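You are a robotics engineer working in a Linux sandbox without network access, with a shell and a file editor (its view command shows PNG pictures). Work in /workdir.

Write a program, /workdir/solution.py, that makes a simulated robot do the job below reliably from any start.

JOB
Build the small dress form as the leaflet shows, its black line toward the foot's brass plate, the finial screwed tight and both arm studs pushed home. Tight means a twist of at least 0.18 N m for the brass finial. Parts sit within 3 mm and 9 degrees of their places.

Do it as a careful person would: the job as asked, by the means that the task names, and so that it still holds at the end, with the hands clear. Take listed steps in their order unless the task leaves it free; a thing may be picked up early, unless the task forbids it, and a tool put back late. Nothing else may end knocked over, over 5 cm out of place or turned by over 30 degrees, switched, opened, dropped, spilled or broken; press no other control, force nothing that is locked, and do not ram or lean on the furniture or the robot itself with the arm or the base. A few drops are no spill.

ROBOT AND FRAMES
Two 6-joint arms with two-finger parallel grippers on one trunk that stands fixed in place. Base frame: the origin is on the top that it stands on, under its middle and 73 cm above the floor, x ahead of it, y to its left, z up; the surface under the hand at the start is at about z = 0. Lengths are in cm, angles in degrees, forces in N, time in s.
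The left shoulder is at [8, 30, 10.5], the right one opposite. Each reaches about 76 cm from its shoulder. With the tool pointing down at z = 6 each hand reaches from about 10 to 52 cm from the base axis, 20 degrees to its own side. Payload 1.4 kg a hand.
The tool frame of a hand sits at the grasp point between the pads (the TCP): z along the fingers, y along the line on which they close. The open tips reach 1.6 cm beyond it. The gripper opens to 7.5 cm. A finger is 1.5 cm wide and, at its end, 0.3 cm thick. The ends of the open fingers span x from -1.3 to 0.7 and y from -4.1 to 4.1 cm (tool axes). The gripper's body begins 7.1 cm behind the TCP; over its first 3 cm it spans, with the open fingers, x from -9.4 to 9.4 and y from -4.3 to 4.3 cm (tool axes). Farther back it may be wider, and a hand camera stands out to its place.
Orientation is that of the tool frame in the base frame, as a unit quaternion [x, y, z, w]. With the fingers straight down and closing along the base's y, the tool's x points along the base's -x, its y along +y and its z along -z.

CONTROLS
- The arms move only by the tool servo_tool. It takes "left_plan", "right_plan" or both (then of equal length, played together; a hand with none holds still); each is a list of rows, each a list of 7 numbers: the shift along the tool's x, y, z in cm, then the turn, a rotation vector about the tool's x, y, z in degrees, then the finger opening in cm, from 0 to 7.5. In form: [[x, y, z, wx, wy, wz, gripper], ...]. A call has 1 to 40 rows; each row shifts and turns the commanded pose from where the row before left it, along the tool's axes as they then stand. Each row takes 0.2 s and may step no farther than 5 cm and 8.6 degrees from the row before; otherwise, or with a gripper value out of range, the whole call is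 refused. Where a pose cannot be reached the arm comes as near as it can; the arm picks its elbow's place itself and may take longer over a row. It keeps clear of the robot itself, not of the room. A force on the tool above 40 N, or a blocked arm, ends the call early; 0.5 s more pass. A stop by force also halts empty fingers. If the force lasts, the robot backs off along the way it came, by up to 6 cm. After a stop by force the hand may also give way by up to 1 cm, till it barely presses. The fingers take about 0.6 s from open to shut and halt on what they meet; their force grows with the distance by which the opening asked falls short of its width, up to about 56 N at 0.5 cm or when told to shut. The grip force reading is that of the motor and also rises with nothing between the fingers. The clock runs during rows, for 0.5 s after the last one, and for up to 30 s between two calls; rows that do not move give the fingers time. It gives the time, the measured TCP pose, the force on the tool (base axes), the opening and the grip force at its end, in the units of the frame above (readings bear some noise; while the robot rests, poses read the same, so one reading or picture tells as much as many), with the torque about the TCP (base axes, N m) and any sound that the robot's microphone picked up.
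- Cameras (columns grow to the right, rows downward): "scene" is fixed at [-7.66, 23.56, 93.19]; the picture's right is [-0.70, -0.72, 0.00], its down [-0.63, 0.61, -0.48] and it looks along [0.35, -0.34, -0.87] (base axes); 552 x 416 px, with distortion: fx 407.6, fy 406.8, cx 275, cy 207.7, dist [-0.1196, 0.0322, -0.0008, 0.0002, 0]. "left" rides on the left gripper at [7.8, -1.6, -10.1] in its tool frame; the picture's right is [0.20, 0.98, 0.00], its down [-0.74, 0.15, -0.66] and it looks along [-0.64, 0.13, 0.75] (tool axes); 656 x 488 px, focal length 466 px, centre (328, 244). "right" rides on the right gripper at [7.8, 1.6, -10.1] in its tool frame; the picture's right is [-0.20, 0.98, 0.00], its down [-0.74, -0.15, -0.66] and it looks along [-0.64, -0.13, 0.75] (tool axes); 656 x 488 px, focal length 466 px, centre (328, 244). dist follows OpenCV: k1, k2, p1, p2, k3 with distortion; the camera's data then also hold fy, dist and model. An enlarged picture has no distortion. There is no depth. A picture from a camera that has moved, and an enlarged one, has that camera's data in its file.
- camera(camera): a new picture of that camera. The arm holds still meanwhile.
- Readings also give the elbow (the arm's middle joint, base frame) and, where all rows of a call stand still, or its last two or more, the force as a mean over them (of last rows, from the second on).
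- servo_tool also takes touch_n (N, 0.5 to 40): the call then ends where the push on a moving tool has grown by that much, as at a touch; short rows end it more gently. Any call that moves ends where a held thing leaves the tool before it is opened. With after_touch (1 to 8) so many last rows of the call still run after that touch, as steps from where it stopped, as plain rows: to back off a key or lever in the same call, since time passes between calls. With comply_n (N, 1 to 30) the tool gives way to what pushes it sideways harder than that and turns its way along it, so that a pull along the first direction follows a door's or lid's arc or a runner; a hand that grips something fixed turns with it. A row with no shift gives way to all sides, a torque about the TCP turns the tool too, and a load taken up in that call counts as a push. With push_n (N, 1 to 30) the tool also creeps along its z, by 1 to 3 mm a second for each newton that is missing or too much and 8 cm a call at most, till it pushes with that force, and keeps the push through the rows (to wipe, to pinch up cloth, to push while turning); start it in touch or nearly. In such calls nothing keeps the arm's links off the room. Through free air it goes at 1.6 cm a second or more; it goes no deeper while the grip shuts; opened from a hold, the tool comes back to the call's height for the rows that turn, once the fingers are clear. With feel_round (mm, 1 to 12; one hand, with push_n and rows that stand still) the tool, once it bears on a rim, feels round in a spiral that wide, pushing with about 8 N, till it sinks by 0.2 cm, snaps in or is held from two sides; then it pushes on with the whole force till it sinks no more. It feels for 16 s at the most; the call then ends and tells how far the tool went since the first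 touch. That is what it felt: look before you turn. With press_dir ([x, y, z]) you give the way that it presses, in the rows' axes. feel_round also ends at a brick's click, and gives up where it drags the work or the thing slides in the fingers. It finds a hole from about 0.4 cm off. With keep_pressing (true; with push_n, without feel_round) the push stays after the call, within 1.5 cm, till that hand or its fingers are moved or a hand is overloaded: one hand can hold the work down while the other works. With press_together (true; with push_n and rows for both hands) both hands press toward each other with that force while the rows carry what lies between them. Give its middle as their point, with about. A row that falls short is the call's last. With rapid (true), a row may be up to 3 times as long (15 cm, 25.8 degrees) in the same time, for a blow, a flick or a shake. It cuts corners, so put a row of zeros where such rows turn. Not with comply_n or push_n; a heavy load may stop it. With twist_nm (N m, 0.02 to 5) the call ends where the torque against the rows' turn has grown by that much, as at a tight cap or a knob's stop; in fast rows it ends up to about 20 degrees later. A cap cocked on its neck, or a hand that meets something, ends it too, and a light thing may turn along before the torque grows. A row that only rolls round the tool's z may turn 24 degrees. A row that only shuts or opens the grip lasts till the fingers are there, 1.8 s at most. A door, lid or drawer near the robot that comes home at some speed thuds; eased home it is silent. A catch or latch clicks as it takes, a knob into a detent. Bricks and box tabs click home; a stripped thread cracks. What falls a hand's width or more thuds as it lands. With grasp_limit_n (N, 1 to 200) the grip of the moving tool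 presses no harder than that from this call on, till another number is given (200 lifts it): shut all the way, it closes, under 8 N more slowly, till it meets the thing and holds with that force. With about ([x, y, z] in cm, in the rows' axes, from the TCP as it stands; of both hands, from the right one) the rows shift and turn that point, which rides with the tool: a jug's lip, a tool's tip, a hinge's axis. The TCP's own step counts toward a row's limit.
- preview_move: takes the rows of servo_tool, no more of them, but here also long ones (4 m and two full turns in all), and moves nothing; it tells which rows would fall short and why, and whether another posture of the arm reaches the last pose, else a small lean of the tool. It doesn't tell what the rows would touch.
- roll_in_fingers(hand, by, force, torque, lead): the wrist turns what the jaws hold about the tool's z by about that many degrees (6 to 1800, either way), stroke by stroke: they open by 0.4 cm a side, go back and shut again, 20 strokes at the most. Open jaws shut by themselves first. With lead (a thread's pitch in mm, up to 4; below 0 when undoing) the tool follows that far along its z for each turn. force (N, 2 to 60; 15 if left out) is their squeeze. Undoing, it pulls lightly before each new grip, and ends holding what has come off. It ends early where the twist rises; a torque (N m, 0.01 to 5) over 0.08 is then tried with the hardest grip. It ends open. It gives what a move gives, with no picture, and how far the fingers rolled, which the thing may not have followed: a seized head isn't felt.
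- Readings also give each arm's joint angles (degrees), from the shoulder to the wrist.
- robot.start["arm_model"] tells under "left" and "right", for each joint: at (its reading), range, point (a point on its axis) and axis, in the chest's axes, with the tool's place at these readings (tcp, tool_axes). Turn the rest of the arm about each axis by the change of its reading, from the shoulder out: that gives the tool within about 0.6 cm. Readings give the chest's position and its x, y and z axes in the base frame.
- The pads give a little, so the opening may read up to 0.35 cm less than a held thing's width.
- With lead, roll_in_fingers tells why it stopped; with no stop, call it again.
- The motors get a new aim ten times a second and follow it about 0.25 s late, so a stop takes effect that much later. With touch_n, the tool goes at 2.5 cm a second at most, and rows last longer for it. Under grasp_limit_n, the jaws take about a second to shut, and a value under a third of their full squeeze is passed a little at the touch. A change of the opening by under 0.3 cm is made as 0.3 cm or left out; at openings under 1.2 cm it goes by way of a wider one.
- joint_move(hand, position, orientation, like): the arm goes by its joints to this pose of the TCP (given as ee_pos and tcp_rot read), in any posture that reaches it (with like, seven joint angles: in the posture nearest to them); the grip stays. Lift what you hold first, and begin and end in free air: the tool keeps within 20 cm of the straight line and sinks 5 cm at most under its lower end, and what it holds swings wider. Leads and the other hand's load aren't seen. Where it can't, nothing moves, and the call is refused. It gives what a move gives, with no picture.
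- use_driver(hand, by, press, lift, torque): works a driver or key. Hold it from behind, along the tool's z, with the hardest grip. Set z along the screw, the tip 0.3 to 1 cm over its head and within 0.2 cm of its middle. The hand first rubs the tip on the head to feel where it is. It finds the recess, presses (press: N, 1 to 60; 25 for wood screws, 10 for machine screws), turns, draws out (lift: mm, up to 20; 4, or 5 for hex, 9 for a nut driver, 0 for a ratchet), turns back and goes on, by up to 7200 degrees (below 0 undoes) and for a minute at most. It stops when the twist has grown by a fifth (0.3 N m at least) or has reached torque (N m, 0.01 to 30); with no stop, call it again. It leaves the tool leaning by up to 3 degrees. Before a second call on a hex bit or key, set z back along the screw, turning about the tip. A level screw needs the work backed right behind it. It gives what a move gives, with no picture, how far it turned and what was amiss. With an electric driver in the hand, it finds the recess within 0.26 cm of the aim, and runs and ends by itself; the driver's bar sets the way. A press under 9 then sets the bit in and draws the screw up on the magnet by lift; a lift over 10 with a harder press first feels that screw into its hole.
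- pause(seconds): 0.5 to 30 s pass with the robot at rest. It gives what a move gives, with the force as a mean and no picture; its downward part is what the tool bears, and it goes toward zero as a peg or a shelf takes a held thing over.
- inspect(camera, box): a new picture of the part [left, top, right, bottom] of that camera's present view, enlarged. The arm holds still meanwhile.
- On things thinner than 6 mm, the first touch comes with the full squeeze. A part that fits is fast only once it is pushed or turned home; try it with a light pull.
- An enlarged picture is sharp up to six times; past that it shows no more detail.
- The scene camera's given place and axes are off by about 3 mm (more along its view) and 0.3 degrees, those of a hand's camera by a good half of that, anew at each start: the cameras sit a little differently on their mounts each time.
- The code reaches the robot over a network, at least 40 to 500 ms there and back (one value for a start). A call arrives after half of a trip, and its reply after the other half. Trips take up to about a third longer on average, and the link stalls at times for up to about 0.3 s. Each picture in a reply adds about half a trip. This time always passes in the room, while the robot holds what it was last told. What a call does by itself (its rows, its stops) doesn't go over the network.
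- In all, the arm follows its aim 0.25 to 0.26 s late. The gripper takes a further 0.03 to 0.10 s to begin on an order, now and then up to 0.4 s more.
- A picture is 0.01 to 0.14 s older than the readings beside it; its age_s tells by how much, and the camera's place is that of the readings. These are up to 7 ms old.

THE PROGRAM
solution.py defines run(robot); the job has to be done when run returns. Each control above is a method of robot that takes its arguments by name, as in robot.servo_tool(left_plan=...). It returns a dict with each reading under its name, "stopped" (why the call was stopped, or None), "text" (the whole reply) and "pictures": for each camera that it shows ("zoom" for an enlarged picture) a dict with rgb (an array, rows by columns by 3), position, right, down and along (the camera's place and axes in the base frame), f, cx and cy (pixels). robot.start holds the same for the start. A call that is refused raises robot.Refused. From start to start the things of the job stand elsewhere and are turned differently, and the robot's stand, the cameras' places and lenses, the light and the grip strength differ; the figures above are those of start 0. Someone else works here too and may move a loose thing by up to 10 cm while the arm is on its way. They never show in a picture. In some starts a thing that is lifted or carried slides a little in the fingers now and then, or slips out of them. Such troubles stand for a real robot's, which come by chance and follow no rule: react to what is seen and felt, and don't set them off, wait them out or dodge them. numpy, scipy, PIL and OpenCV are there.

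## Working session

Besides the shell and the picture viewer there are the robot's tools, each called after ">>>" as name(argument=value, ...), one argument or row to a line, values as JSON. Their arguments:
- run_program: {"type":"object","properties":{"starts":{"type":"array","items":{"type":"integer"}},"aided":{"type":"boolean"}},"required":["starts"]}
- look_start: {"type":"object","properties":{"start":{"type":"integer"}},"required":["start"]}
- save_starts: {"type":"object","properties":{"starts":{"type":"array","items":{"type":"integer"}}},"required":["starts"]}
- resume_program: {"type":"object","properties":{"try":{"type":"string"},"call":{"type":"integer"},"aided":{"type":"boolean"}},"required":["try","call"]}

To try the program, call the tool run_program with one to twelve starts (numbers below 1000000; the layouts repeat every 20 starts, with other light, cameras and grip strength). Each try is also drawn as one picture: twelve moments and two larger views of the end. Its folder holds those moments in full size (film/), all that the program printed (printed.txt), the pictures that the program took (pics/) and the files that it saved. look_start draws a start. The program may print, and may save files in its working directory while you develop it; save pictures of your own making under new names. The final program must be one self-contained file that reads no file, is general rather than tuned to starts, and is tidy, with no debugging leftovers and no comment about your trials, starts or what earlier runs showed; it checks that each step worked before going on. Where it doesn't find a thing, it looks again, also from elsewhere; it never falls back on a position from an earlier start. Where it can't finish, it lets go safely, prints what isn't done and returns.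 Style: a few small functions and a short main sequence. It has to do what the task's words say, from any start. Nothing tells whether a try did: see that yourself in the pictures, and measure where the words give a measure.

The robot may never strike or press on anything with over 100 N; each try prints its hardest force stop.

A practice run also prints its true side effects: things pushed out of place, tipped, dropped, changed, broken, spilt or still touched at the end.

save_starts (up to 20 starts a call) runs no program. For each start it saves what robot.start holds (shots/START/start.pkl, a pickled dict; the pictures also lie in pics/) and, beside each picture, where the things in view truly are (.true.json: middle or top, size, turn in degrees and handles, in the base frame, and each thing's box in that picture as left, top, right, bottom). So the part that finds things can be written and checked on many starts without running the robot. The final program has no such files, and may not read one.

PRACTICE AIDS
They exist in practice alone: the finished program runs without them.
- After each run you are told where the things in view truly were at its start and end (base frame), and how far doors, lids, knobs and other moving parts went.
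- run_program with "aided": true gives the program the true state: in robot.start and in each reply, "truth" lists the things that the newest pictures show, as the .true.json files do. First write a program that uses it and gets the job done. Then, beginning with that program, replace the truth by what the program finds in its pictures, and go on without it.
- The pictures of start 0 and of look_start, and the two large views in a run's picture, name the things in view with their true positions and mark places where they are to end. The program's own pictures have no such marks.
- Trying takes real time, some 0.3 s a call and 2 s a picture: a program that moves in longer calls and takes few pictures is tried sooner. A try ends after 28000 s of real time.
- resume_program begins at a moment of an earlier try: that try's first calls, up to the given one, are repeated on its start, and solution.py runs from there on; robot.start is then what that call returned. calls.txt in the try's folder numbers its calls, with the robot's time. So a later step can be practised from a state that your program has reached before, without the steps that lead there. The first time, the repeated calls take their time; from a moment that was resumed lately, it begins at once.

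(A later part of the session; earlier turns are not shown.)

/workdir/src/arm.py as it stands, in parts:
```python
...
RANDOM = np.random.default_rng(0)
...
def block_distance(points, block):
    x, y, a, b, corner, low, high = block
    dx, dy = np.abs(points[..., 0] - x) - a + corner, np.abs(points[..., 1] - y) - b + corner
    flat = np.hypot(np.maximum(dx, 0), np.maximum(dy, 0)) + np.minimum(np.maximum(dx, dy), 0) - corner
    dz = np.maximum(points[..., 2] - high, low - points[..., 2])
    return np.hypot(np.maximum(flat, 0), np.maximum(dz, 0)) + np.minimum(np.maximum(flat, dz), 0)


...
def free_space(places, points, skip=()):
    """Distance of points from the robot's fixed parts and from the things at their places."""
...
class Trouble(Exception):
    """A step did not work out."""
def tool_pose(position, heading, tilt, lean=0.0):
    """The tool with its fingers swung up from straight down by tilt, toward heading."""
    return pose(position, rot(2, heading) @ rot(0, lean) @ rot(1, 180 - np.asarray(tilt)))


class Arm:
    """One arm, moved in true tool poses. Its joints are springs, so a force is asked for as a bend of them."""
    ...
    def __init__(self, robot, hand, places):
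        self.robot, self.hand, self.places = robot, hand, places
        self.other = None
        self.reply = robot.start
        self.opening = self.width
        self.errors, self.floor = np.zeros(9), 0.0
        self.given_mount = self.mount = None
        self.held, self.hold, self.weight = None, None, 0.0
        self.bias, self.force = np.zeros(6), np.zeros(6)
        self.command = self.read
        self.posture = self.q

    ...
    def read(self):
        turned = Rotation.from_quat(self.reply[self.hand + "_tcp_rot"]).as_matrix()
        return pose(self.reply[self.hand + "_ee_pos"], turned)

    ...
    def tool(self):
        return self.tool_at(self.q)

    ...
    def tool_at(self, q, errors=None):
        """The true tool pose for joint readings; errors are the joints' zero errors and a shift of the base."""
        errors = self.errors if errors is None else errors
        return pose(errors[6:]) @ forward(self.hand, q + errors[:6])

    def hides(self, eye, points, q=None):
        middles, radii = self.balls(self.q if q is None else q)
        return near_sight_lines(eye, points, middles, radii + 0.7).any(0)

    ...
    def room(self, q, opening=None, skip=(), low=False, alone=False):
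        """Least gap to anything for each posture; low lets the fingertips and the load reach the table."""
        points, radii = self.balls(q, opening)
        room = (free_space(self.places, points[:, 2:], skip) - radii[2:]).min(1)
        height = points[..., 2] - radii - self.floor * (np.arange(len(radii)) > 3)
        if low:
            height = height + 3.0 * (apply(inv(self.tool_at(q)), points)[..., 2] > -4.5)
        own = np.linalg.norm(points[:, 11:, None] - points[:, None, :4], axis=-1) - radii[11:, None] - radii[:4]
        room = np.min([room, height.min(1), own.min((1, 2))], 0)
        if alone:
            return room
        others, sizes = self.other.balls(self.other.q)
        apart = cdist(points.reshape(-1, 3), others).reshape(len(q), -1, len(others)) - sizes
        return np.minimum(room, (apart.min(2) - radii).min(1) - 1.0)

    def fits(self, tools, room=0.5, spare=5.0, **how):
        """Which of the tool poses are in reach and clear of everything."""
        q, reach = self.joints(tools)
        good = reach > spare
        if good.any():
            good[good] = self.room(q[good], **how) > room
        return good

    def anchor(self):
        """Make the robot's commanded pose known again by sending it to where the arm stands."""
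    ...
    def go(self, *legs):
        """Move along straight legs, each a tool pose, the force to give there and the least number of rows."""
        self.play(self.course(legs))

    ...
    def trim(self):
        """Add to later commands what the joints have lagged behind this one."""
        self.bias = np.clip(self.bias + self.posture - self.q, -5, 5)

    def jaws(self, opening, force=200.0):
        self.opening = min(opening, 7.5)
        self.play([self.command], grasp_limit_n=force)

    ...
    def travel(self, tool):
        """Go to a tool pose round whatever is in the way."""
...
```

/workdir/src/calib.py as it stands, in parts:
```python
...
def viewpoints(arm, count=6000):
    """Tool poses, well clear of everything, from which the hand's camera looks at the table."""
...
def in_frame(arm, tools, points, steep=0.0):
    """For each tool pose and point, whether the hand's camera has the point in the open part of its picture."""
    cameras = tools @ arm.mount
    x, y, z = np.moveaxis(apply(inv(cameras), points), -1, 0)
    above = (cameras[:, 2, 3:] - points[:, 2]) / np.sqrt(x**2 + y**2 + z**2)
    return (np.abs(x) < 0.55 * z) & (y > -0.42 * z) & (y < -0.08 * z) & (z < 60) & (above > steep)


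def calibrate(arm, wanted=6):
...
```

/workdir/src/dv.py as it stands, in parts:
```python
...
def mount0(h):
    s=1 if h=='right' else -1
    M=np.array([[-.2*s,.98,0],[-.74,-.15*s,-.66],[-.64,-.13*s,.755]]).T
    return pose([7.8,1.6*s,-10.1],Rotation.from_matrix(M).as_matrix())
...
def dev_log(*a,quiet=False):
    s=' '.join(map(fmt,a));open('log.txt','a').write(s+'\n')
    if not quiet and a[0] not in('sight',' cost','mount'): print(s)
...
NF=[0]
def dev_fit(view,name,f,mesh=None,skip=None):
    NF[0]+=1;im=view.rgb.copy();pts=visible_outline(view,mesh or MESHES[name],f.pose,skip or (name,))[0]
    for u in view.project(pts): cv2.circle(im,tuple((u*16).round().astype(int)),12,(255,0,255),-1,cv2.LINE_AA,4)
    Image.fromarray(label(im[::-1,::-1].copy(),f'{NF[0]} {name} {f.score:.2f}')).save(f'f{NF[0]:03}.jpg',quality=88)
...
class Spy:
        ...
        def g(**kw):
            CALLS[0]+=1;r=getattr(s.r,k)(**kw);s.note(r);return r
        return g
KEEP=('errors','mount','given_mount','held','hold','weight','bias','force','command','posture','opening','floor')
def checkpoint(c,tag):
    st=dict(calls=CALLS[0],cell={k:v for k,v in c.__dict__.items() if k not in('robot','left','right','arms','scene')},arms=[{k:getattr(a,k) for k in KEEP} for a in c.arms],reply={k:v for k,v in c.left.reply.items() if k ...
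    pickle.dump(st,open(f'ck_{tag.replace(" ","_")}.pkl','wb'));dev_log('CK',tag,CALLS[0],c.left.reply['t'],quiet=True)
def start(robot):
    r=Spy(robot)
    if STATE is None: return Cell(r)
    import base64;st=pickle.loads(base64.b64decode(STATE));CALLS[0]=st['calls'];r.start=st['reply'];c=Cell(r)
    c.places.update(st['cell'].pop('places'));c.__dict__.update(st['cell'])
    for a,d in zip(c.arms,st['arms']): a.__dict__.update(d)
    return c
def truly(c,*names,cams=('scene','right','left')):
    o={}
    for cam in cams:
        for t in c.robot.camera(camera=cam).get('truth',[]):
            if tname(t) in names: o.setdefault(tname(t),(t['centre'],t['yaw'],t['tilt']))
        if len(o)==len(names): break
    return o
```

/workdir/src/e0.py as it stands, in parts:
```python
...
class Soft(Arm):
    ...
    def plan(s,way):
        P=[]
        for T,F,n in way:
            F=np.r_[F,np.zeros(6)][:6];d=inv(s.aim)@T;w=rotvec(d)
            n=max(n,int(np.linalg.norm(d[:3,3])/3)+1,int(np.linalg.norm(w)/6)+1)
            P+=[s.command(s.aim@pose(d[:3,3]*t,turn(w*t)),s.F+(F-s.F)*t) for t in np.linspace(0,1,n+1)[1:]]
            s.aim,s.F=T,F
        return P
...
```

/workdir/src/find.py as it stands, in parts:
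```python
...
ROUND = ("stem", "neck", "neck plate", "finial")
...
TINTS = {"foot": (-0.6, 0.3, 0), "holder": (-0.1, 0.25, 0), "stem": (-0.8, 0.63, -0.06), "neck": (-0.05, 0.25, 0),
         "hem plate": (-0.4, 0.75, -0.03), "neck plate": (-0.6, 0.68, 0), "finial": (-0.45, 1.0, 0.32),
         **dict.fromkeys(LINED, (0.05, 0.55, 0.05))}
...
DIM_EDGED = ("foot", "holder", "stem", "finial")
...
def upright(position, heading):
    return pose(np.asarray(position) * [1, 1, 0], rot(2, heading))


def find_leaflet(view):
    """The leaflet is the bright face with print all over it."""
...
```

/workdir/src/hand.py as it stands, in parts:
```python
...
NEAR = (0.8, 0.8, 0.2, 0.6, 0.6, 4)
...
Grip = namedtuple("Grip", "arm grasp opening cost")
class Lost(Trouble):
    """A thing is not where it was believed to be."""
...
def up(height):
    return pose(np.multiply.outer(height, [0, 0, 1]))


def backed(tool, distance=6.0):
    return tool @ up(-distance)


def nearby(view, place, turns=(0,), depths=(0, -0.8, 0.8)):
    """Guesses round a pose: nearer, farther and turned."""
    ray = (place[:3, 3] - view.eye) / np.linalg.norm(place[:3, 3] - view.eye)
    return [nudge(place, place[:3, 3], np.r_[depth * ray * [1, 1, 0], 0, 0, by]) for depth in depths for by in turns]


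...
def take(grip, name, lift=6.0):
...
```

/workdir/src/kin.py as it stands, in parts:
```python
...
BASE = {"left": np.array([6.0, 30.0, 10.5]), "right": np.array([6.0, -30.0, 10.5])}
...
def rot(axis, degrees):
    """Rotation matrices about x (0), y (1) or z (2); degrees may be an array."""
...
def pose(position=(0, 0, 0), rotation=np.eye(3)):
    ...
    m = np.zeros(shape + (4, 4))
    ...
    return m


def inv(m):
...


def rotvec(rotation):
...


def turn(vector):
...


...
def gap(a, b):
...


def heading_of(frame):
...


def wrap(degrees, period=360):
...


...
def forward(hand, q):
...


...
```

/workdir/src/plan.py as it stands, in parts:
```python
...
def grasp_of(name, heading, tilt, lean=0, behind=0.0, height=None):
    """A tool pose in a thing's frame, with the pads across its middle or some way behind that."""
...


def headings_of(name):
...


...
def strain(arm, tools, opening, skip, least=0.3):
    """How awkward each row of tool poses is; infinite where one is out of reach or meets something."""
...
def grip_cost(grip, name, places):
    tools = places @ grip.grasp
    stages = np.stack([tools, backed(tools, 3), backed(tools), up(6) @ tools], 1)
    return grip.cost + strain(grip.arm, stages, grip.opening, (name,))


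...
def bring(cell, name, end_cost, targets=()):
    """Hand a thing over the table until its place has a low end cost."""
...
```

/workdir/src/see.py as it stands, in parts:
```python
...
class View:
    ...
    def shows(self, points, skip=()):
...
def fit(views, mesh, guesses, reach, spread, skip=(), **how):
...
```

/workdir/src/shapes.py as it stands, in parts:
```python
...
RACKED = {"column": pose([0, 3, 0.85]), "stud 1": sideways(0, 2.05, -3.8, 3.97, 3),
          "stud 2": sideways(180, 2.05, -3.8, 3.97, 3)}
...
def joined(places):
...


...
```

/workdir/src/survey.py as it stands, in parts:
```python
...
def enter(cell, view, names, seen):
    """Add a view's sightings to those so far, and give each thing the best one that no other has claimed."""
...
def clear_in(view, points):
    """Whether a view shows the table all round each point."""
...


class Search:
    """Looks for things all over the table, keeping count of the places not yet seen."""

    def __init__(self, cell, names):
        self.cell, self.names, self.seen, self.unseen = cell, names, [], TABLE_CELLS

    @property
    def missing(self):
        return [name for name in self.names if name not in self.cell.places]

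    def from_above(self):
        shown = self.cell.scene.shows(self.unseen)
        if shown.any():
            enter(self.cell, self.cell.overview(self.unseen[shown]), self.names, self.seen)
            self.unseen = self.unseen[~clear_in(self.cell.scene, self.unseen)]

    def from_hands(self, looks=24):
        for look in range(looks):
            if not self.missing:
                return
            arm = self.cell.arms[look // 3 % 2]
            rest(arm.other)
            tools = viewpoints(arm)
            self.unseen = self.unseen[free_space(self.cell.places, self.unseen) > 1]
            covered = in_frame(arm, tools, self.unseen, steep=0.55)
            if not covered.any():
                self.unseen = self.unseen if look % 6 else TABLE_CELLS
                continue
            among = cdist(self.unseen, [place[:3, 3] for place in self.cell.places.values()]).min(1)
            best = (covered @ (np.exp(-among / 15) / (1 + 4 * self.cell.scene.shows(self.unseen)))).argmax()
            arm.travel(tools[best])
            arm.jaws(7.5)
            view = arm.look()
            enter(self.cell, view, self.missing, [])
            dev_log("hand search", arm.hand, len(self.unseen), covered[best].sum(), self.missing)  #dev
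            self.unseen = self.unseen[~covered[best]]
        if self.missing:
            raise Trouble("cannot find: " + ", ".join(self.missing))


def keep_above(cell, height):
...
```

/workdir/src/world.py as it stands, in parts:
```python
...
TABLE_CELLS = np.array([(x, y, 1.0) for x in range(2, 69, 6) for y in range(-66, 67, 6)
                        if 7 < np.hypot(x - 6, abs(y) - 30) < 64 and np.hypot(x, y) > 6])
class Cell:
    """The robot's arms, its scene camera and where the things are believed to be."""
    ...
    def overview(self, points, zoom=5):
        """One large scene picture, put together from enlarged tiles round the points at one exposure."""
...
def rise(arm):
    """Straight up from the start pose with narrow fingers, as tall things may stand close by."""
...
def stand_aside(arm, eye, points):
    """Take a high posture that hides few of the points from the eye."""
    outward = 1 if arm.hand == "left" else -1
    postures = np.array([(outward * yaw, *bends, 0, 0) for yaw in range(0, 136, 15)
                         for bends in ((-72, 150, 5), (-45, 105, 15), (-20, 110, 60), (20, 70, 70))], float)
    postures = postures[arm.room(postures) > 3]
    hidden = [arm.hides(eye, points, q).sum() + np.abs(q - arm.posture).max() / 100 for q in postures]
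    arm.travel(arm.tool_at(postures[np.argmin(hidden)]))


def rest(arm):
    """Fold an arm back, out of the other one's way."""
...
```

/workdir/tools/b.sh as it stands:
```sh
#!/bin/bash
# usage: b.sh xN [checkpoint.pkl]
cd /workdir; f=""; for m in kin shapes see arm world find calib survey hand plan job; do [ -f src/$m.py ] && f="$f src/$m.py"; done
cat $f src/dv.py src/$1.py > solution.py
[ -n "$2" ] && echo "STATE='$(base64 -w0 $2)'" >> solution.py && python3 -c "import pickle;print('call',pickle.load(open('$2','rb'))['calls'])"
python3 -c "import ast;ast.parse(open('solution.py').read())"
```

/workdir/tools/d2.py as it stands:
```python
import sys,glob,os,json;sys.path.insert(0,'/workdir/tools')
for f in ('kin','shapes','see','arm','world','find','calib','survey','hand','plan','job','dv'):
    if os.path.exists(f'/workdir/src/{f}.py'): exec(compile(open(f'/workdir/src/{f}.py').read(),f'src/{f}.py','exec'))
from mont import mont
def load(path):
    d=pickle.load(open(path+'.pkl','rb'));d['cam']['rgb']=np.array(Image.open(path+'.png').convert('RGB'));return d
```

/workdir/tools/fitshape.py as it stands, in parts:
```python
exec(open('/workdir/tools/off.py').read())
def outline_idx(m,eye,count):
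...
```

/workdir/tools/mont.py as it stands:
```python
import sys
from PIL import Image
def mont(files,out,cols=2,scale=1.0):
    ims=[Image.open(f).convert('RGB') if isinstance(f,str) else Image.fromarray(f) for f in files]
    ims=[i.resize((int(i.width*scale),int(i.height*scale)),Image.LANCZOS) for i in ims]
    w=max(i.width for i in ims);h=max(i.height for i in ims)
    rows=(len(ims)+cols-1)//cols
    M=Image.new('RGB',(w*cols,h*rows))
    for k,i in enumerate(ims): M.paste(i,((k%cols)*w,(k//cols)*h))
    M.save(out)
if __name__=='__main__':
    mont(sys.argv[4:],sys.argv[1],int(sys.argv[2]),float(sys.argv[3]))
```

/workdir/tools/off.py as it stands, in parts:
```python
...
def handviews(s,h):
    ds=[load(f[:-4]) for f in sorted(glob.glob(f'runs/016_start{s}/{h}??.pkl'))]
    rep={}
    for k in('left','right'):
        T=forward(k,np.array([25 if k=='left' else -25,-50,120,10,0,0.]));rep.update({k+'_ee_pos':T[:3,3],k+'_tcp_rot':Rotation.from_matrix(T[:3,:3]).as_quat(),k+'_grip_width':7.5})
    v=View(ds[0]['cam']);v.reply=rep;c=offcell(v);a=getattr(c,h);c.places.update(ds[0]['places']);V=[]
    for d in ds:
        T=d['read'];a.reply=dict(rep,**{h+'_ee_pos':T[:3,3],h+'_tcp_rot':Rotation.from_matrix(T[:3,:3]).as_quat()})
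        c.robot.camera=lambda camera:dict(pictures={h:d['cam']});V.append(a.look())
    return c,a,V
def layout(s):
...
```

```bash
cd /workdir && python3 - <<'E'
s=open('src/arm.py').read()
s=s.replace('''        height = points[..., 2] - radii - self.floor * (np.arange(len(radii)) > 3)
''','''        height = points[..., 2] - radii
        for x, y, top in self.hazards:
            room = np.minimum(room, (block_distance(points[:, 3:], (x, y, 3, 3, 0, 0, top)) - radii[3:]).min(1))
''').replace("self.errors, self.floor = np.zeros(9), 0.0","self.errors, self.hazards = np.zeros(9), []")
open('src/arm.py','w').write(s)
s=open('src/survey.py').read()
a=s.index('class Search');
s=s[:a]+'''class Search:
    """Looks for things all over the table; the arms keep off the places not yet seen while any are missing."""

    def __init__(self, cell, names):
        self.cell, self.names, self.seen, self.unseen = cell, names, [], TABLE_CELLS

    @property
    def missing(self):
        return [name for name in self.names if name not in self.cell.places]

    def cross_off(self, done):
        self.unseen = self.unseen[~done & (free_space(self.cell.places, self.unseen) > 1)]
        roomy = (free_space(self.cell.places, self.unseen) > 4) & (free_space({}, self.unseen) > 12)
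        tops = np.where(roomy & ("holder" in self.missing), 26, 3)
        for arm in self.cell.arms:
            arm.hazards = np.c_[self.unseen[:, :2], tops] if self.missing else []

    def from_above(self):
        shown = self.cell.scene.shows(self.unseen)
        if shown.any():
            enter(self.cell, self.cell.overview(self.unseen[shown]), self.names, self.seen)
        self.cross_off(clear_in(self.cell.scene, self.unseen))

    def from_above_again(self, rounds=3):
        for _ in range(rounds):
            if self.missing:
                for arm in self.cell.arms:
                    stand_aside(arm, self.cell.scene.eye, self.unseen[~self.cell.scene.shows(self.unseen)])
                self.from_above()

    def from_hands(self, looks=24):
        for look in range(looks):
            if not self.missing:
                return
            arm = self.cell.arms[look // 2 % 2]
            rest(arm.other)
            tools = viewpoints(arm)
            covered = in_frame(arm, tools, self.unseen, steep=0.55)
            if not covered.any():
                self.unseen = self.unseen if look % 4 else TABLE_CELLS
                continue
            among = cdist(self.unseen, [place[:3, 3] for place in self.cell.places.values()]).min(1)
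            best = (covered @ (np.exp(-among / 15) / (1 + 4 * self.cell.scene.shows(self.unseen)))).argmax()
            arm.travel(tools[best])
            arm.jaws(7.5)
            enter(self.cell, arm.look(), self.missing, [])
            dev_log("hand search", arm.hand, len(self.unseen), covered[best].sum(), self.missing)  #dev
            self.cross_off(covered[best])
        if self.missing:
            raise Trouble("cannot find: " + ", ".join(self.missing))


def survey(cell):
    """Find everything and calibrate both arms."""
    leaflet = find_leaflet(cell.scene)
    if leaflet.score < 0.5:
        raise Trouble("cannot find the leaflet")
    cell.places["leaflet"] = leaflet.pose
    hunt = Search(cell, list(TINTS))
    hunt.from_above()
    for arm in cell.arms:
        arm.anchor()
        rise(arm)
    hunt.from_above_again()
    dev_log("missing", hunt.missing)  #dev
    for arm in cell.arms:
        rest(arm.other)
        calibrate(arm)
    hunt.from_hands()
    corners = [place[:2, 3] for place in cell.places.values()] + [base[:2] for base in BASE.values()]
    cell.top = cv2.convexHull(np.array(corners, "f4"))
'''
open('src/survey.py','w').write(s)
s=open('src/world.py').read()
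s=s.replace("(20, 70, 70))","(20, 70, 70), (45, 75, 0))")
s=s.replace('''    postures = postures[arm.room(postures) > 3]
    hidden = [arm.hides(eye, points, q).sum() + np.abs(q - arm.posture).max() / 100 for q in postures]
    arm.travel(arm.tool_at(postures[np.argmin(hidden)]))''','''    postures = postures[arm.room(postures) > 3]
    hidden = [arm.hides(eye, points, q).sum() + np.abs(q - arm.posture).max() / 100 for q in postures]
    if hidden:
        arm.travel(arm.tool_at(postures[np.argmin(hidden)]))''')
open('src/world.py','w').write(s)
E
tools/b.sh x13
```

```text
(no output)
```

>>> run_program(
  starts=[5],
  aided=true,
)

```text
start 5: the program crashed; ended at 193 s after 116 calls; force stops 0; side effects: none; picture: runs/021_start5/film.png
truly, at the start (base frame, cm): black foot middle [24.7, 0.1, 1.7], turned 162.0 degrees; column middle [36.3, -17.1, 13.5], turned -80.0 degrees; turned stem middle [29.0, -31.7, 1.9], turned -159.0 degrees; hem plate middle [32.5, 20.7, 0.4], turned 53.0 degrees; hip section middle [47.5, 38.6, 1.8], turned -56.0 degrees; waist section middle [43.4, -29.4, 1.6], turned -1.0 degrees; rib section middle [16.2, 14.5, 1.0], turned 43.0 degrees; bust section middle [44.4, 25.3, 1.3], turned -170.0 degrees; shoulder section middle [23.8, 35.7, 1.7], turned 167.0 degrees; neck section middle [10.3, -0.6, 0.9], turned 43.0 degrees; neck plate middle [25.9, -41.4, 0.4], turned 64.0 degrees; arm stud middle [29.2, -16.4, 4.0], turned 99.0 degrees; brass finial middle [39.6, -39.4, 1.4], turned 172.0 degrees; parts holder middle [33.3, -17.6, 2.5], turned -80.0 degrees; dress form leaflet middle [63.1, 1.9, 13.3], turned -93.0 degrees
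truly, at the end (base frame, cm): black foot middle [24.7, 0.1, 1.7], turned 162.0 degrees; column middle [36.3, -17.1, 13.5], turned -80.0 degrees; turned stem middle [29.0, -31.7, 1.9], turned -159.0 degrees; hem plate middle [32.5, 20.7, 0.4], turned 53.0 degrees; hip section middle [47.5, 38.6, 1.8], turned -56.0 degrees; waist section middle [43.4, -29.4, 1.6], turned -1.0 degrees; rib section middle [16.2, 14.5, 1.0], turned 43.0 degrees; bust section middle [44.4, 25.3, 1.3], turned -170.0 degrees; shoulder section middle [23.8, 35.7, 1.7], turned 167.0 degrees; neck section middle [10.3, -0.6, 0.9], turned 43.0 degrees; neck plate middle [25.9, -41.4, 0.4], turned 64.0 degrees; arm stud middle [29.2, -16.4, 4.0], turned 99.0 degrees; arm stud middle [29.9, -20.1, 4.0], turned 100.0 degrees; brass finial middle [39.6, -39.4, 1.4], turned 172.0 degrees; parts holder middle [33.3, -17.6, 2.5], turned -80.0 degrees
PREVIEW {'stopped': None, 'text': 'every row is in reach', 'every row is in reach': '', 'pictures': {}}
missing []
calibrated left 6 [-0.37  0.75 -0.05  1.4   1.09  0.47  1.62  0.64  0.05]
calibrated right 6 [-0.39  0.74 -0.14  0.85 -0.17  2.14  1.18  0.31  0.06]
Traceback (most recent call last):
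  File "solution.py", line 1410, in run
    c=start(robot);survey(c);checkpoint(c,'survey')
                             ~~~~~~~~~~^^^^^^^^^^^^
  File "solution.py", line 1393, in checkpoint
    st=dict(calls=CALLS[0],cell={k:v for k,v in c.__dict__.items() if k not in('robot','left','right','arms','scene')},arms=[{k:getattr(a,k) for k in KEEP} for a in c.arms],reply={k:v for k,v in c.left.reply.items() if k!='pictures'})
                                                                                                                                ~~~~~~~^^^^^
AttributeError: 'Arm' object has no attribute 'floor'. Did you mean: 'look'?
```

```bash
cd /workdir && sed -i "s/,'opening','floor')/,'opening')/" src/dv.py && cat > tools/sim.py <<'E'
exec(open('/workdir/tools/off.py').read())
os.makedirs('/tmp/simwd',exist_ok=True)
class Kin:
    class Refused(Exception): pass
    def __init__(s):
        s.T={h:forward(h,np.array([25 if h=='left' else -25,-50,120,10,0,0.])) for h in BASE};s.w=dict(left=7.5,right=7.5);s.t=0;s.start=s.reply();s.cell=None
    def reply(s):
        r=dict(stopped=None,text='',t=round(s.t))
        for h,T in s.T.items(): r.update({h+'_ee_pos':T[:3,3],h+'_tcp_rot':Rotation.from_matrix(T[:3,:3]).as_quat(),h+'_grip_width':s.w[h]})
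        return r
    def preview_move(s,**k): return dict(text='every row is in reach')
    def servo_tool(s,**k):
        for h in BASE:
            for r in k.get(h+'_plan',[]): s.T[h]=s.T[h]@pose(r[:3],turn(r[3:6]));s.t+=.2;s.w[h]=r[6] or (s.w[h] if getattr(s.cell,h).held else s.w[h]-2.3)
        s.t+=1;return s.reply()
    def joint_move(s,**k): return s.reply()
def locate(arm,name): pass
def check_hold(arm): pass
def dev_preview(*a): pass
LOG=[]
def dev_log(*a,quiet=False): LOG.append(' '.join(map(fmt,a)))
def simcell(T):
    c=Cell.__new__(Cell);c.robot=Kin();c.robot.cell=c;c.places=dict(T)
    if 'holder' in T: c.places.update({n:T['holder']@a for n,a in RACKED.items()})
    c.left,c.right=c.arms=[Arm(c.robot,h,c.places) for h in('left','right')];c.left.other,c.right.other=c.right,c.left
    for a in c.arms: a.mount=mount0(a.hand)
    c.top=cv2.convexHull(np.array([p[:2,3] for p in T.values()]+[b[:2] for b in BASE.values()],'f4'));return c
E
cat > /tmp/b.py <<'E'
exec(open('tools/sim.py').read())
c=simcell(layout(5));t=time.time()
goal=upright((26,1,0),78+180*(abs(wrap(heading_of(c.places['foot'])-78))>90))
def ends(s): d,a=gap(goal,s);return np.where((d<1.5)&(a<5),0,np.inf)
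bring(c,'foot',ends,[goal]);print(LOG,c.robot.t,time.time()-t)
E
timeout 200 python3 /tmp/b.py && tools/b.sh x13
```

```text
   ! left 1 ['']
   ! left 6 ['']
   ! left 8 ['']
   ! left 10 ['']
   ! left 11 ['']
   ! left 13 ['']
   ! left 15 ['']
   ! left 20 ['']
   ! left 22 ['']
   ! left 24 ['']
   ! left 26 ['']
   ! left 28 ['']
['move foot left 1.00 1.08 inf [26.  1.]', 'at [ 0. -0. -0.] [ 0. -0. -0.] [-0.  0. -0.  0.  0. -0.]'] 27.599999999999966 0.9024512767791748
```

>>> run_program(
  starts=[5],
  aided=true,
)

```text
start 5: the program ran to its end; ended at 256 s after 146 calls; force stops 0; side effects: none; picture: runs/022_start5/film.png
truly, at the start (base frame, cm): black foot middle [24.7, 0.1, 1.7], turned 162.0 degrees; column middle [36.3, -17.1, 13.5], turned -80.0 degrees; turned stem middle [29.0, -31.7, 1.9], turned -159.0 degrees; hem plate middle [32.5, 20.7, 0.4], turned 53.0 degrees; hip section middle [47.5, 38.6, 1.8], turned -56.0 degrees; waist section middle [43.4, -29.4, 1.6], turned -1.0 degrees; rib section middle [16.2, 14.5, 1.0], turned 43.0 degrees; bust section middle [44.4, 25.3, 1.3], turned -170.0 degrees; shoulder section middle [23.8, 35.7, 1.7], turned 167.0 degrees; neck section middle [10.3, -0.6, 0.9], turned 43.0 degrees; neck plate middle [25.9, -41.4, 0.4], turned 64.0 degrees; arm stud middle [29.2, -16.4, 4.0], turned 99.0 degrees; brass finial middle [39.6, -39.4, 1.4], turned 172.0 degrees; parts holder middle [33.3, -17.6, 2.5], turned -80.0 degrees; dress form leaflet middle [63.1, 1.9, 13.3], turned -93.0 degrees
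truly, at the end (base frame, cm): black foot middle [25.3, 0.6, 1.7], turned 79.0 degrees; column middle [36.3, -17.1, 13.5], turned -80.0 degrees; turned stem middle [29.0, -31.7, 1.9], turned -159.0 degrees; hem plate middle [32.5, 20.7, 0.4], turned 53.0 degrees; waist section middle [43.4, -29.4, 1.6], turned -1.0 degrees; rib section middle [16.2, 14.5, 1.0], turned 43.0 degrees; bust section middle [44.4, 25.3, 1.3], turned -170.0 degrees; shoulder section middle [23.8, 35.7, 1.7], turned 167.0 degrees; neck section middle [10.3, -0.6, 0.9], turned 43.0 degrees; neck plate middle [25.9, -41.4, 0.4], turned 64.0 degrees; arm stud middle [29.2, -16.4, 4.0], turned 99.0 degrees; brass finial middle [39.6, -39.4, 1.4], turned 172.0 degrees; parts holder middle [33.3, -17.6, 2.5], turned -80.0 degrees; dress form leaflet middle [63.1, 1.9, 13.3], turned -93.0 degrees
PREVIEW {'stopped': None, 'text': 'every row is in reach', 'every row is in reach': '', 'pictures': {}}
missing []
calibrated left 6 [-0.46  0.72  0.03  1.36  1.04  0.39  1.64  0.61  0.04]
calibrated right 6 [-0.35  0.78 -0.2   0.87 -0.19  2.1   1.16  0.26  0.05]
{'foot': ([25.3, 0.6, 1.7], 79.0, 0)} [26.11  0.81 -0.02] 77.93328866908773
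```

```bash
cd /workdir && echo "def dev_reply(a): pass" >> tools/sim.py
cd runs/022_start5; grep -v -e ^seen -e sight -e cost log.txt; python3 ../../tools/mont.py ../../v/m.png 3 0.8 f0*.jpg
```

```text
missing []
mount left 0.61 [ 0.08 -0.09 -0.31]
mount left 0.63 [ 0.07 -0.08 -0.28]
calibrated left 6 [-0.46  0.72  0.03  1.36  1.04  0.39  1.64  0.61  0.04]
mount right 0.71 [ 0.32  0.07 -0.43]
mount right 0.71 [ 0.32  0.07 -0.44]
calibrated right 6 [-0.35  0.78 -0.2   0.87 -0.19  2.1   1.16  0.26  0.05]
CK survey 116 216.20
move foot left 1.00 1.05 inf [26.  1.]
locate 1 foot 0.77 0.74 [-0.03  0.02 -0.11] [ 0.24  1.1  -0.48]
at [-0.01  0.06  0.06] [0.22 0.03 0.15] [ 0.23  0.69  0.71 -0.72  0.44  0.59]
hold 2 foot 0.79 0.62 3.00 [0.06 0.06 0.02] [-0.08  0.22  0.14]
locate 3 foot 0.75 0.74 [ 0.13  0.1  -0.02] [0.53 0.75 0.12]
CK foot 145 254.40
```

View /workdir/v/m.png

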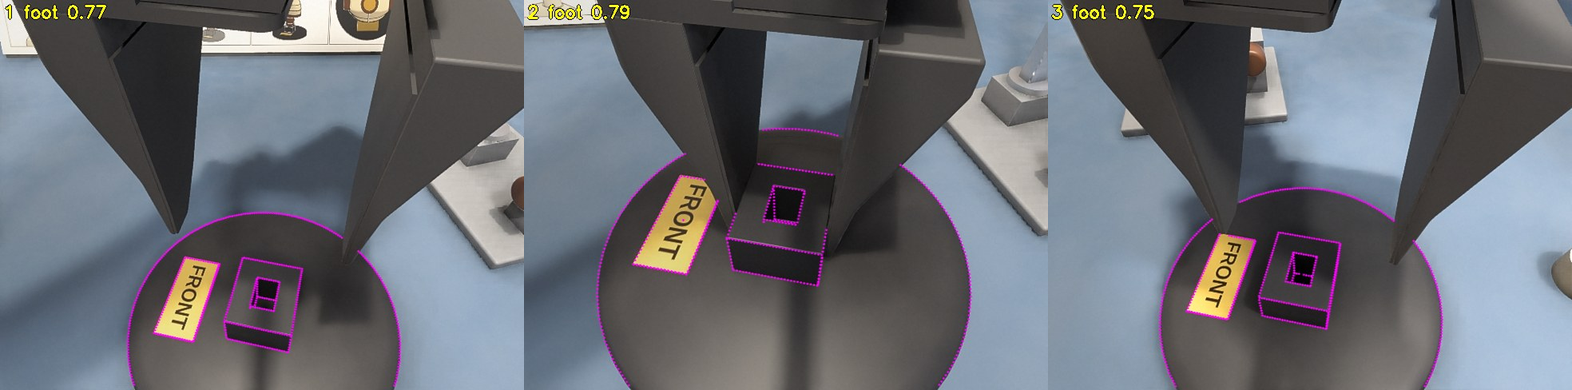

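```bash
cd /workdir && python3 - <<'E'
s=open('src/hand.py').read()
a=s.index('def locate');b=s.index('def check_hold')
s=s[:a]+'''def company(places, name):
    """The things that sit together with this one on the holder or the foot, their carrier first."""
    for carrier in ("holder", "foot"):
        if carrier in places:
            group = [other for other in places if np.hypot(*(places[other] - places[carrier])[:2, 3]) < 5.5]
            if name in group:
                return [carrier, *(other for other in group if other != carrier)]
    return [name]


def locate(arm, name):
    """Measure a thing's place with the hand's camera, together with what it sits on or carries."""
    view, group = arm.look(), company(arm.places, name)
    before = arm.places[group[0]]
    within = {member: inv(before) @ arm.places[member] for member in group}
    guesses = nearby(view, before, (0,) if group[0] in ROUND else (0, -8, 8))
    found = fit([view], joined(within), guesses, 2, NEAR, group)
    dev_fit(view, name, found, joined(within), group)  #dev
    dev_log("locate", NF[0], name, found.score, found.seen, found.pose[:3, 3] - before[:3, 3], rotvec(found.pose @ inv(before)), quiet=True)  #dev
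    if found.score + 0.1 * (group[0] in DIM_EDGED) < 0.45:
        raise Lost(group[0])
    level = pose(found.pose[:3, 3], rot(2, rotvec(found.pose @ inv(before))[2]) @ before[:3, :3])
    arm.places.update({member: level @ at for member, at in within.items()})
    return view


'''+s[b:]
open('src/hand.py','w').write(s)
s=open('src/plan.py').read()
s=s.replace("grip.opening, (name,))","grip.opening, (name,))")
open('src/plan.py','w').write(s)
E
cat > src/job.py <<'E'


# ---------------------------------------------------------------- fitting parts together

def mate(arm, mouth, inward, lean=8.0, reach=1.2, push=2.5, side=(1, 1)):
    """Start a square peg in its slot: lean one corner in, slide it into the slot's corner and straighten.

    inward is 1 when the arm holds the peg and -1 when it holds the slot."""
    corner = np.array([side[0], 0.85 * side[1], 0])
    leaning = lean * np.array([-1.15 * side[1], 0.85 * side[0], 0])

    def at(slide, share, height=0.0, twist=0.0):
        return mouth @ pose(inward * slide * corner + [0, 0, height], turn(share * leaning + [0, 0, twist])) @ inv(arm.hold)

    down = np.array([0, 0, -push])
    arm.go((at(-0.25, 1, 0.9), 0, 3))
    arm.trim()
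    for leg in ([(at(-0.25, 1), 0, 4), (at(-0.25, 1), down, 2)],
                [(at(reach - 0.25, 1), down, 8)],
                [(at(reach / 2, 1, -0.1, 3), down, 2), (at(reach / 3, 1, -0.2, -3), down, 3), (at(reach / 5, 0.8, -0.3), down, 2)],
                [(at(0, 0.3, -0.4, 2), down, 3), (at(0, 0, -0.6, -2), down, 3), (at(0, 0, -1.2), down, 3)]):
        arm.go(*leg)
        dev_log("  mate", (inv(mouth) @ arm.tool @ arm.hold)[:3, 3], rotvec(inv(mouth) @ arm.tool @ arm.hold), quiet=True)  #dev
    return -(inv(mouth) @ arm.tool @ arm.hold)[2, 3]


def column_grips(cell):
    return [Grip(arm, grasp_of("column", heading, tilt, height=height), 4.5, height / 3 + tilt / 50)
            for arm in cell.arms for heading in headings_of("column")
            for tilt, height in ((58, 4.6), (58, 7), (66, 6.5), (66, 9), (76, 9), (76, 12))]


def column_cost(grip, feet):
    tools = feet[:, None] @ up(np.array([1.4, 3.4, 9])) @ grip.grasp
    return strain(grip.arm, np.concatenate([tools, backed(tools[:, :1])], 1), grip.opening, ("column", "foot"))
E
cat > src/x14.py <<'E'
def peek(arm,name,tool):
    h=heading_of(tool@pose(rotation=rot(1,180)));p=arm.places[name][:3,3]*[1,1,0]+[0,0,3]
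    T=np.array([backed(tool_pose(p,h+dh,t),d) for t in(40,30,20) for d in(8,11,14) for dh in(0,15,-15)]);arm.travel(T[np.argmax(arm.fits(T,room=1.5))]);locate(arm,name)
def run(robot):
    c=start(robot);G=column_grips(c);feet=c.places['foot']@pose(rotation=rot(2,[0,180]))
    C=np.array([grip_cost(g,'column',c.places['column'][None])+column_cost(g,feet) for g in G]);i,j=np.unravel_index(C.argmin(),C.shape);g=G[i];a=g.arm
    print(a.hand,i%6,i//6%4,j,C.min());rest(a.other);a.jaws(7.5)
    peek(a,'foot',feet[j]@g.grasp);peek(a,'column',c.places['column']@g.grasp)
    take(g,'column');mouth=c.places['foot']@pose([0,0,3.38],rot(2,180*j));a.travel(mouth@up(4)@inv(a.hold));c.mouth=mouth;checkpoint(c,'above')
    for k in range(10):
        e=np.r_[RANDOM.normal(size=2)*.1,0]*(k>1);d=mate(a,mouth@pose(e),1,side=(1,1) if k%2 else(-1,-1));dev_log(k,e,d,truly(c,'column'))
        a.go((mouth@up(2)@inv(a.hold),0,5));check_hold(a)
E
cat > /tmp/b.py <<'E'
exec(open('tools/sim.py').read());exec(open('src/x14.py').read())
T=layout(5);T['foot']=upright((26,1,0),78);c=simcell(T);start=lambda r:c;truly=checkpoint=lambda *a:0
run(0)
E
timeout 200 python3 /tmp/b.py && tools/b.sh x14 runs/022_start5/ck_foot.pkl
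```

```text
right 0 1 1 2.780545881560737
call 145
```

>>> resume_program(
  try="022_start5",
  call=145,
  aided=true,
)

```text
start 5: the program ran to its end; ended at 448 s after 169 calls; force stops 0; side effects: fm column is still touched; picture: runs/023_start5/film.png
truly, at the start (base frame, cm): black foot middle [24.7, 0.1, 1.7], turned 162.0 degrees; column middle [36.3, -17.1, 13.5], turned -80.0 degrees; turned stem middle [29.0, -31.7, 1.9], turned -159.0 degrees; hem plate middle [32.5, 20.7, 0.4], turned 53.0 degrees; hip section middle [47.5, 38.6, 1.8], turned -56.0 degrees; waist section middle [43.4, -29.4, 1.6], turned -1.0 degrees; rib section middle [16.2, 14.5, 1.0], turned 43.0 degrees; bust section middle [44.4, 25.3, 1.3], turned -170.0 degrees; shoulder section middle [23.8, 35.7, 1.7], turned 167.0 degrees; neck section middle [10.3, -0.6, 0.9], turned 43.0 degrees; neck plate middle [25.9, -41.4, 0.4], turned 64.0 degrees; arm stud middle [29.2, -16.4, 4.0], turned 99.0 degrees; brass finial middle [39.6, -39.4, 1.4], turned 172.0 degrees; parts holder middle [33.3, -17.6, 2.5], turned -80.0 degrees; dress form leaflet middle [63.1, 1.9, 13.3], turned -93.0 degrees
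truly, at the end (base frame, cm): black foot middle [25.2, 0.6, 1.7], turned 78.0 degrees; column middle [24.8, 0.2, 17.6], turned -101.0 degrees; turned stem middle [29.0, -31.7, 1.9], turned -159.0 degrees; hip section middle [47.5, 38.6, 1.8], turned -56.0 degrees; waist section middle [43.4, -29.4, 1.6], turned -1.0 degrees; rib section middle [16.2, 14.5, 1.0], turned 43.0 degrees; bust section middle [44.4, 25.3, 1.3], turned -170.0 degrees; shoulder section middle [23.8, 35.7, 1.7], turned 167.0 degrees; neck section middle [10.3, -0.6, 0.9], turned 43.0 degrees; neck plate middle [25.9, -41.4, 0.4], turned 64.0 degrees; arm stud middle [29.6, -16.3, 4.0], turned 127.0 degrees; arm stud middle [30.3, -20.0, 4.0], turned 96.0 degrees; brass finial middle [39.6, -39.4, 1.4], turned 172.0 degrees; parts holder middle [33.7, -17.5, 2.5], turned -80.0 degrees; dress form leaflet middle [63.1, 1.9, 13.3], turned -93.0 degrees
right 0 1 1 2.893244344344672
PREVIEW {'stopped': None, 'text': 'every row is in reach', 'every row is in reach': '', 'pictures': {}}
0 [-0.  0.  0.] 1.67 {'column': ([24.9, 0.9, 14.4], -102.0, 2)}
1 [-0.  0.  0.] 0.07 {'column': ([24.9, 0.2, 16.1], -101.0, 2)}
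2 [-0.01  0.    0.  ] 1.78 {'column': ([25.2, 0.5, 14.3], -102.0, 0)}
3 [-0.09  0.08  0.  ] 0.09 {'column': ([24.8, 0.5, 16.1], -101.0, 1)}
4 [0.07 0.09 0.  ] 1.75 {'column': ([25.0, 0.6, 14.3], -102.0, 1)}
5 [ 0.22 -0.01  0.  ] 0.08 {'column': ([24.8, 0.1, 16.1], -101.0, 2)}
6 [ 0.12 -0.01  0.  ] 0.08 {'column': ([24.3, 0.8, 16.1], -100.0, 2)}
7 [0.04 0.04 0.  ] 1.60 {'column': ([25.5, 0.2, 14.5], -102.0, 2)}
8 [0.03 0.07 0.  ] 1.88 {'column': ([25.3, 0.7, 14.2], -102.0, 1)}
9 [-0.03  0.    0.  ] 0.07 {'column': ([24.7, 0.3, 16.1], -101.0, 1)}
```

```bash
cd /workdir/runs/023_start5; head -45 log.txt; python3 ../../tools/mont.py ../../v/m.png 3 0.8 f00[1-6].jpg
```

```text
locate 1 foot 0.74 0.57 [0.18 0.08 0.1 ] [-0.56  0.66  0.62]
locate 2 column 0.61 0.51 [ 0.35 -0.12 -0.18] [-0.2  0.6  0.2]
locate 3 column 0.67 0.51 [-0.13  0.13  0.07] [-0.3  0.4 -0.2]
at [ 0.34 -0.12  0.03] [ 0.16  0.16 -0.32] [-0.38  0.38  0.31 -0.65 -0.46 -0.46]
hold 4 column 0.67 0.34 1.33 [ 0.51  0.06 -0.2 ] [-0.53  0.31  0.32]
CK above 174 294.10
  mate [ 0.08  0.25 -0.03] [ 9.72 -7.32  0.05]
  mate [ 0.06  0.18 -0.23] [ 10.35 -10.5   -0.33]
  mate [-0.05  0.16 -0.3 ] [ 9.22 -8.1   0.42]
  mate [-0.08  0.17 -1.67] [ 1.32 -1.71 -0.06]
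0 [-0.  0.  0.] 1.67 {'column': ([24.9, 0.9, 14.4], -102.0, 2)}
hold 5 column 0.70 0.34 1.33 [ 0.09 -0.06  0.  ] [-0.52 -0.67 -0.22]
  mate [-0.06 -0.31 -0.02] [-9.62  6.53  0.2 ]
  mate [ 0.11 -0.   -0.06] [-10.81   8.52   0.65]
  mate [ 0.03 -0.15 -0.07] [-9.13  7.49 -0.48]
  mate [ 0.08  0.01 -0.07] [0.03 0.42 0.  ]
1 [-0.  0.  0.] 0.07 {'column': ([24.9, 0.2, 16.1], -101.0, 2)}
hold 6 column 0.69 0.34 1.33 [-0.1   0.04  0.03] [-0.27 -0.81 -0.54]
  mate [0.17 0.11 0.01] [ 9.36 -6.81 -0.34]
  mate [ 0.08  0.05 -0.26] [ 9.9  -9.02 -0.8 ]
  mate [ 0.02  0.12 -0.37] [ 9.14 -7.25 -0.05]
  mate [-0.01  0.05 -1.78] [ 0.55 -0.7  -0.19]
2 [-0.01  0.    0.  ] 1.78 {'column': ([25.2, 0.5, 14.3], -102.0, 0)}
hold 7 column 0.70 0.34 1.33 [ 0.27 -0.08 -0.04] [ 0.08 -0.08 -0.02]
  mate [-0.17 -0.57 -0.02] [-10.21   6.71   0.51]
  mate [ 0.16 -0.02 -0.11] [-10.98   8.03   0.83]
  mate [ 0.08 -0.18 -0.11] [-9.3   6.57  0.02]
  mate [ 0.11 -0.02 -0.09] [ 0.57 -0.33  0.46]
3 [-0.09  0.08  0.  ] 0.09 {'column': ([24.8, 0.5, 16.1], -101.0, 1)}
hold 8 column 0.70 0.33 1.33 [-0.03  0.01  0.01] [ 0.06 -0.14 -0.26]
  mate [0.28 0.15 0.09] [ 9.32 -6.85 -0.2 ]
  mate [0.19 0.07 0.12] [10.38 -9.89 -0.47]
  mate [-0.06  0.21 -0.35] [ 9.52 -6.99  0.12]
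  mate [-0.09  0.18 -1.75] [ 0.94 -0.9  -0.69]
4 [0.07 0.09 0.  ] 1.75 {'column': ([25.0, 0.6, 14.3], -102.0, 1)}
hold 9 column 0.70 0.33 1.33 [ 0.07 -0.01  0.01] [-0.16 -0.7   0.03]
  mate [-0.07 -0.33 -0.  ] [-9.4   6.87  0.02]
  mate [-0.05 -0.07 -0.02] [-10.9    9.03   0.79]
  mate [-0.09 -0.2  -0.02] [-9.19  7.79 -0.42]
  mate [-0.09 -0.   -0.08] [0.17 0.9  0.5 ]
5 [ 0.22 -0.01  0.  ] 0.08 {'column': ([24.8, 0.1, 16.1], -101.0, 2)}
hold 10 column 0.69 0.33 1.33 [ 0.11 -0.03 -0.02] [ 0.18  0.19 -0.15]
  mate [0.16 0.13 0.19] [ 9.25 -6.72 -0.39]
  mate [-0.16 -0.22  0.25] [10.48 -8.98 -0.11]
  mate [-0.2  -0.01  0.17] [ 9.52 -6.93  0.53]
```

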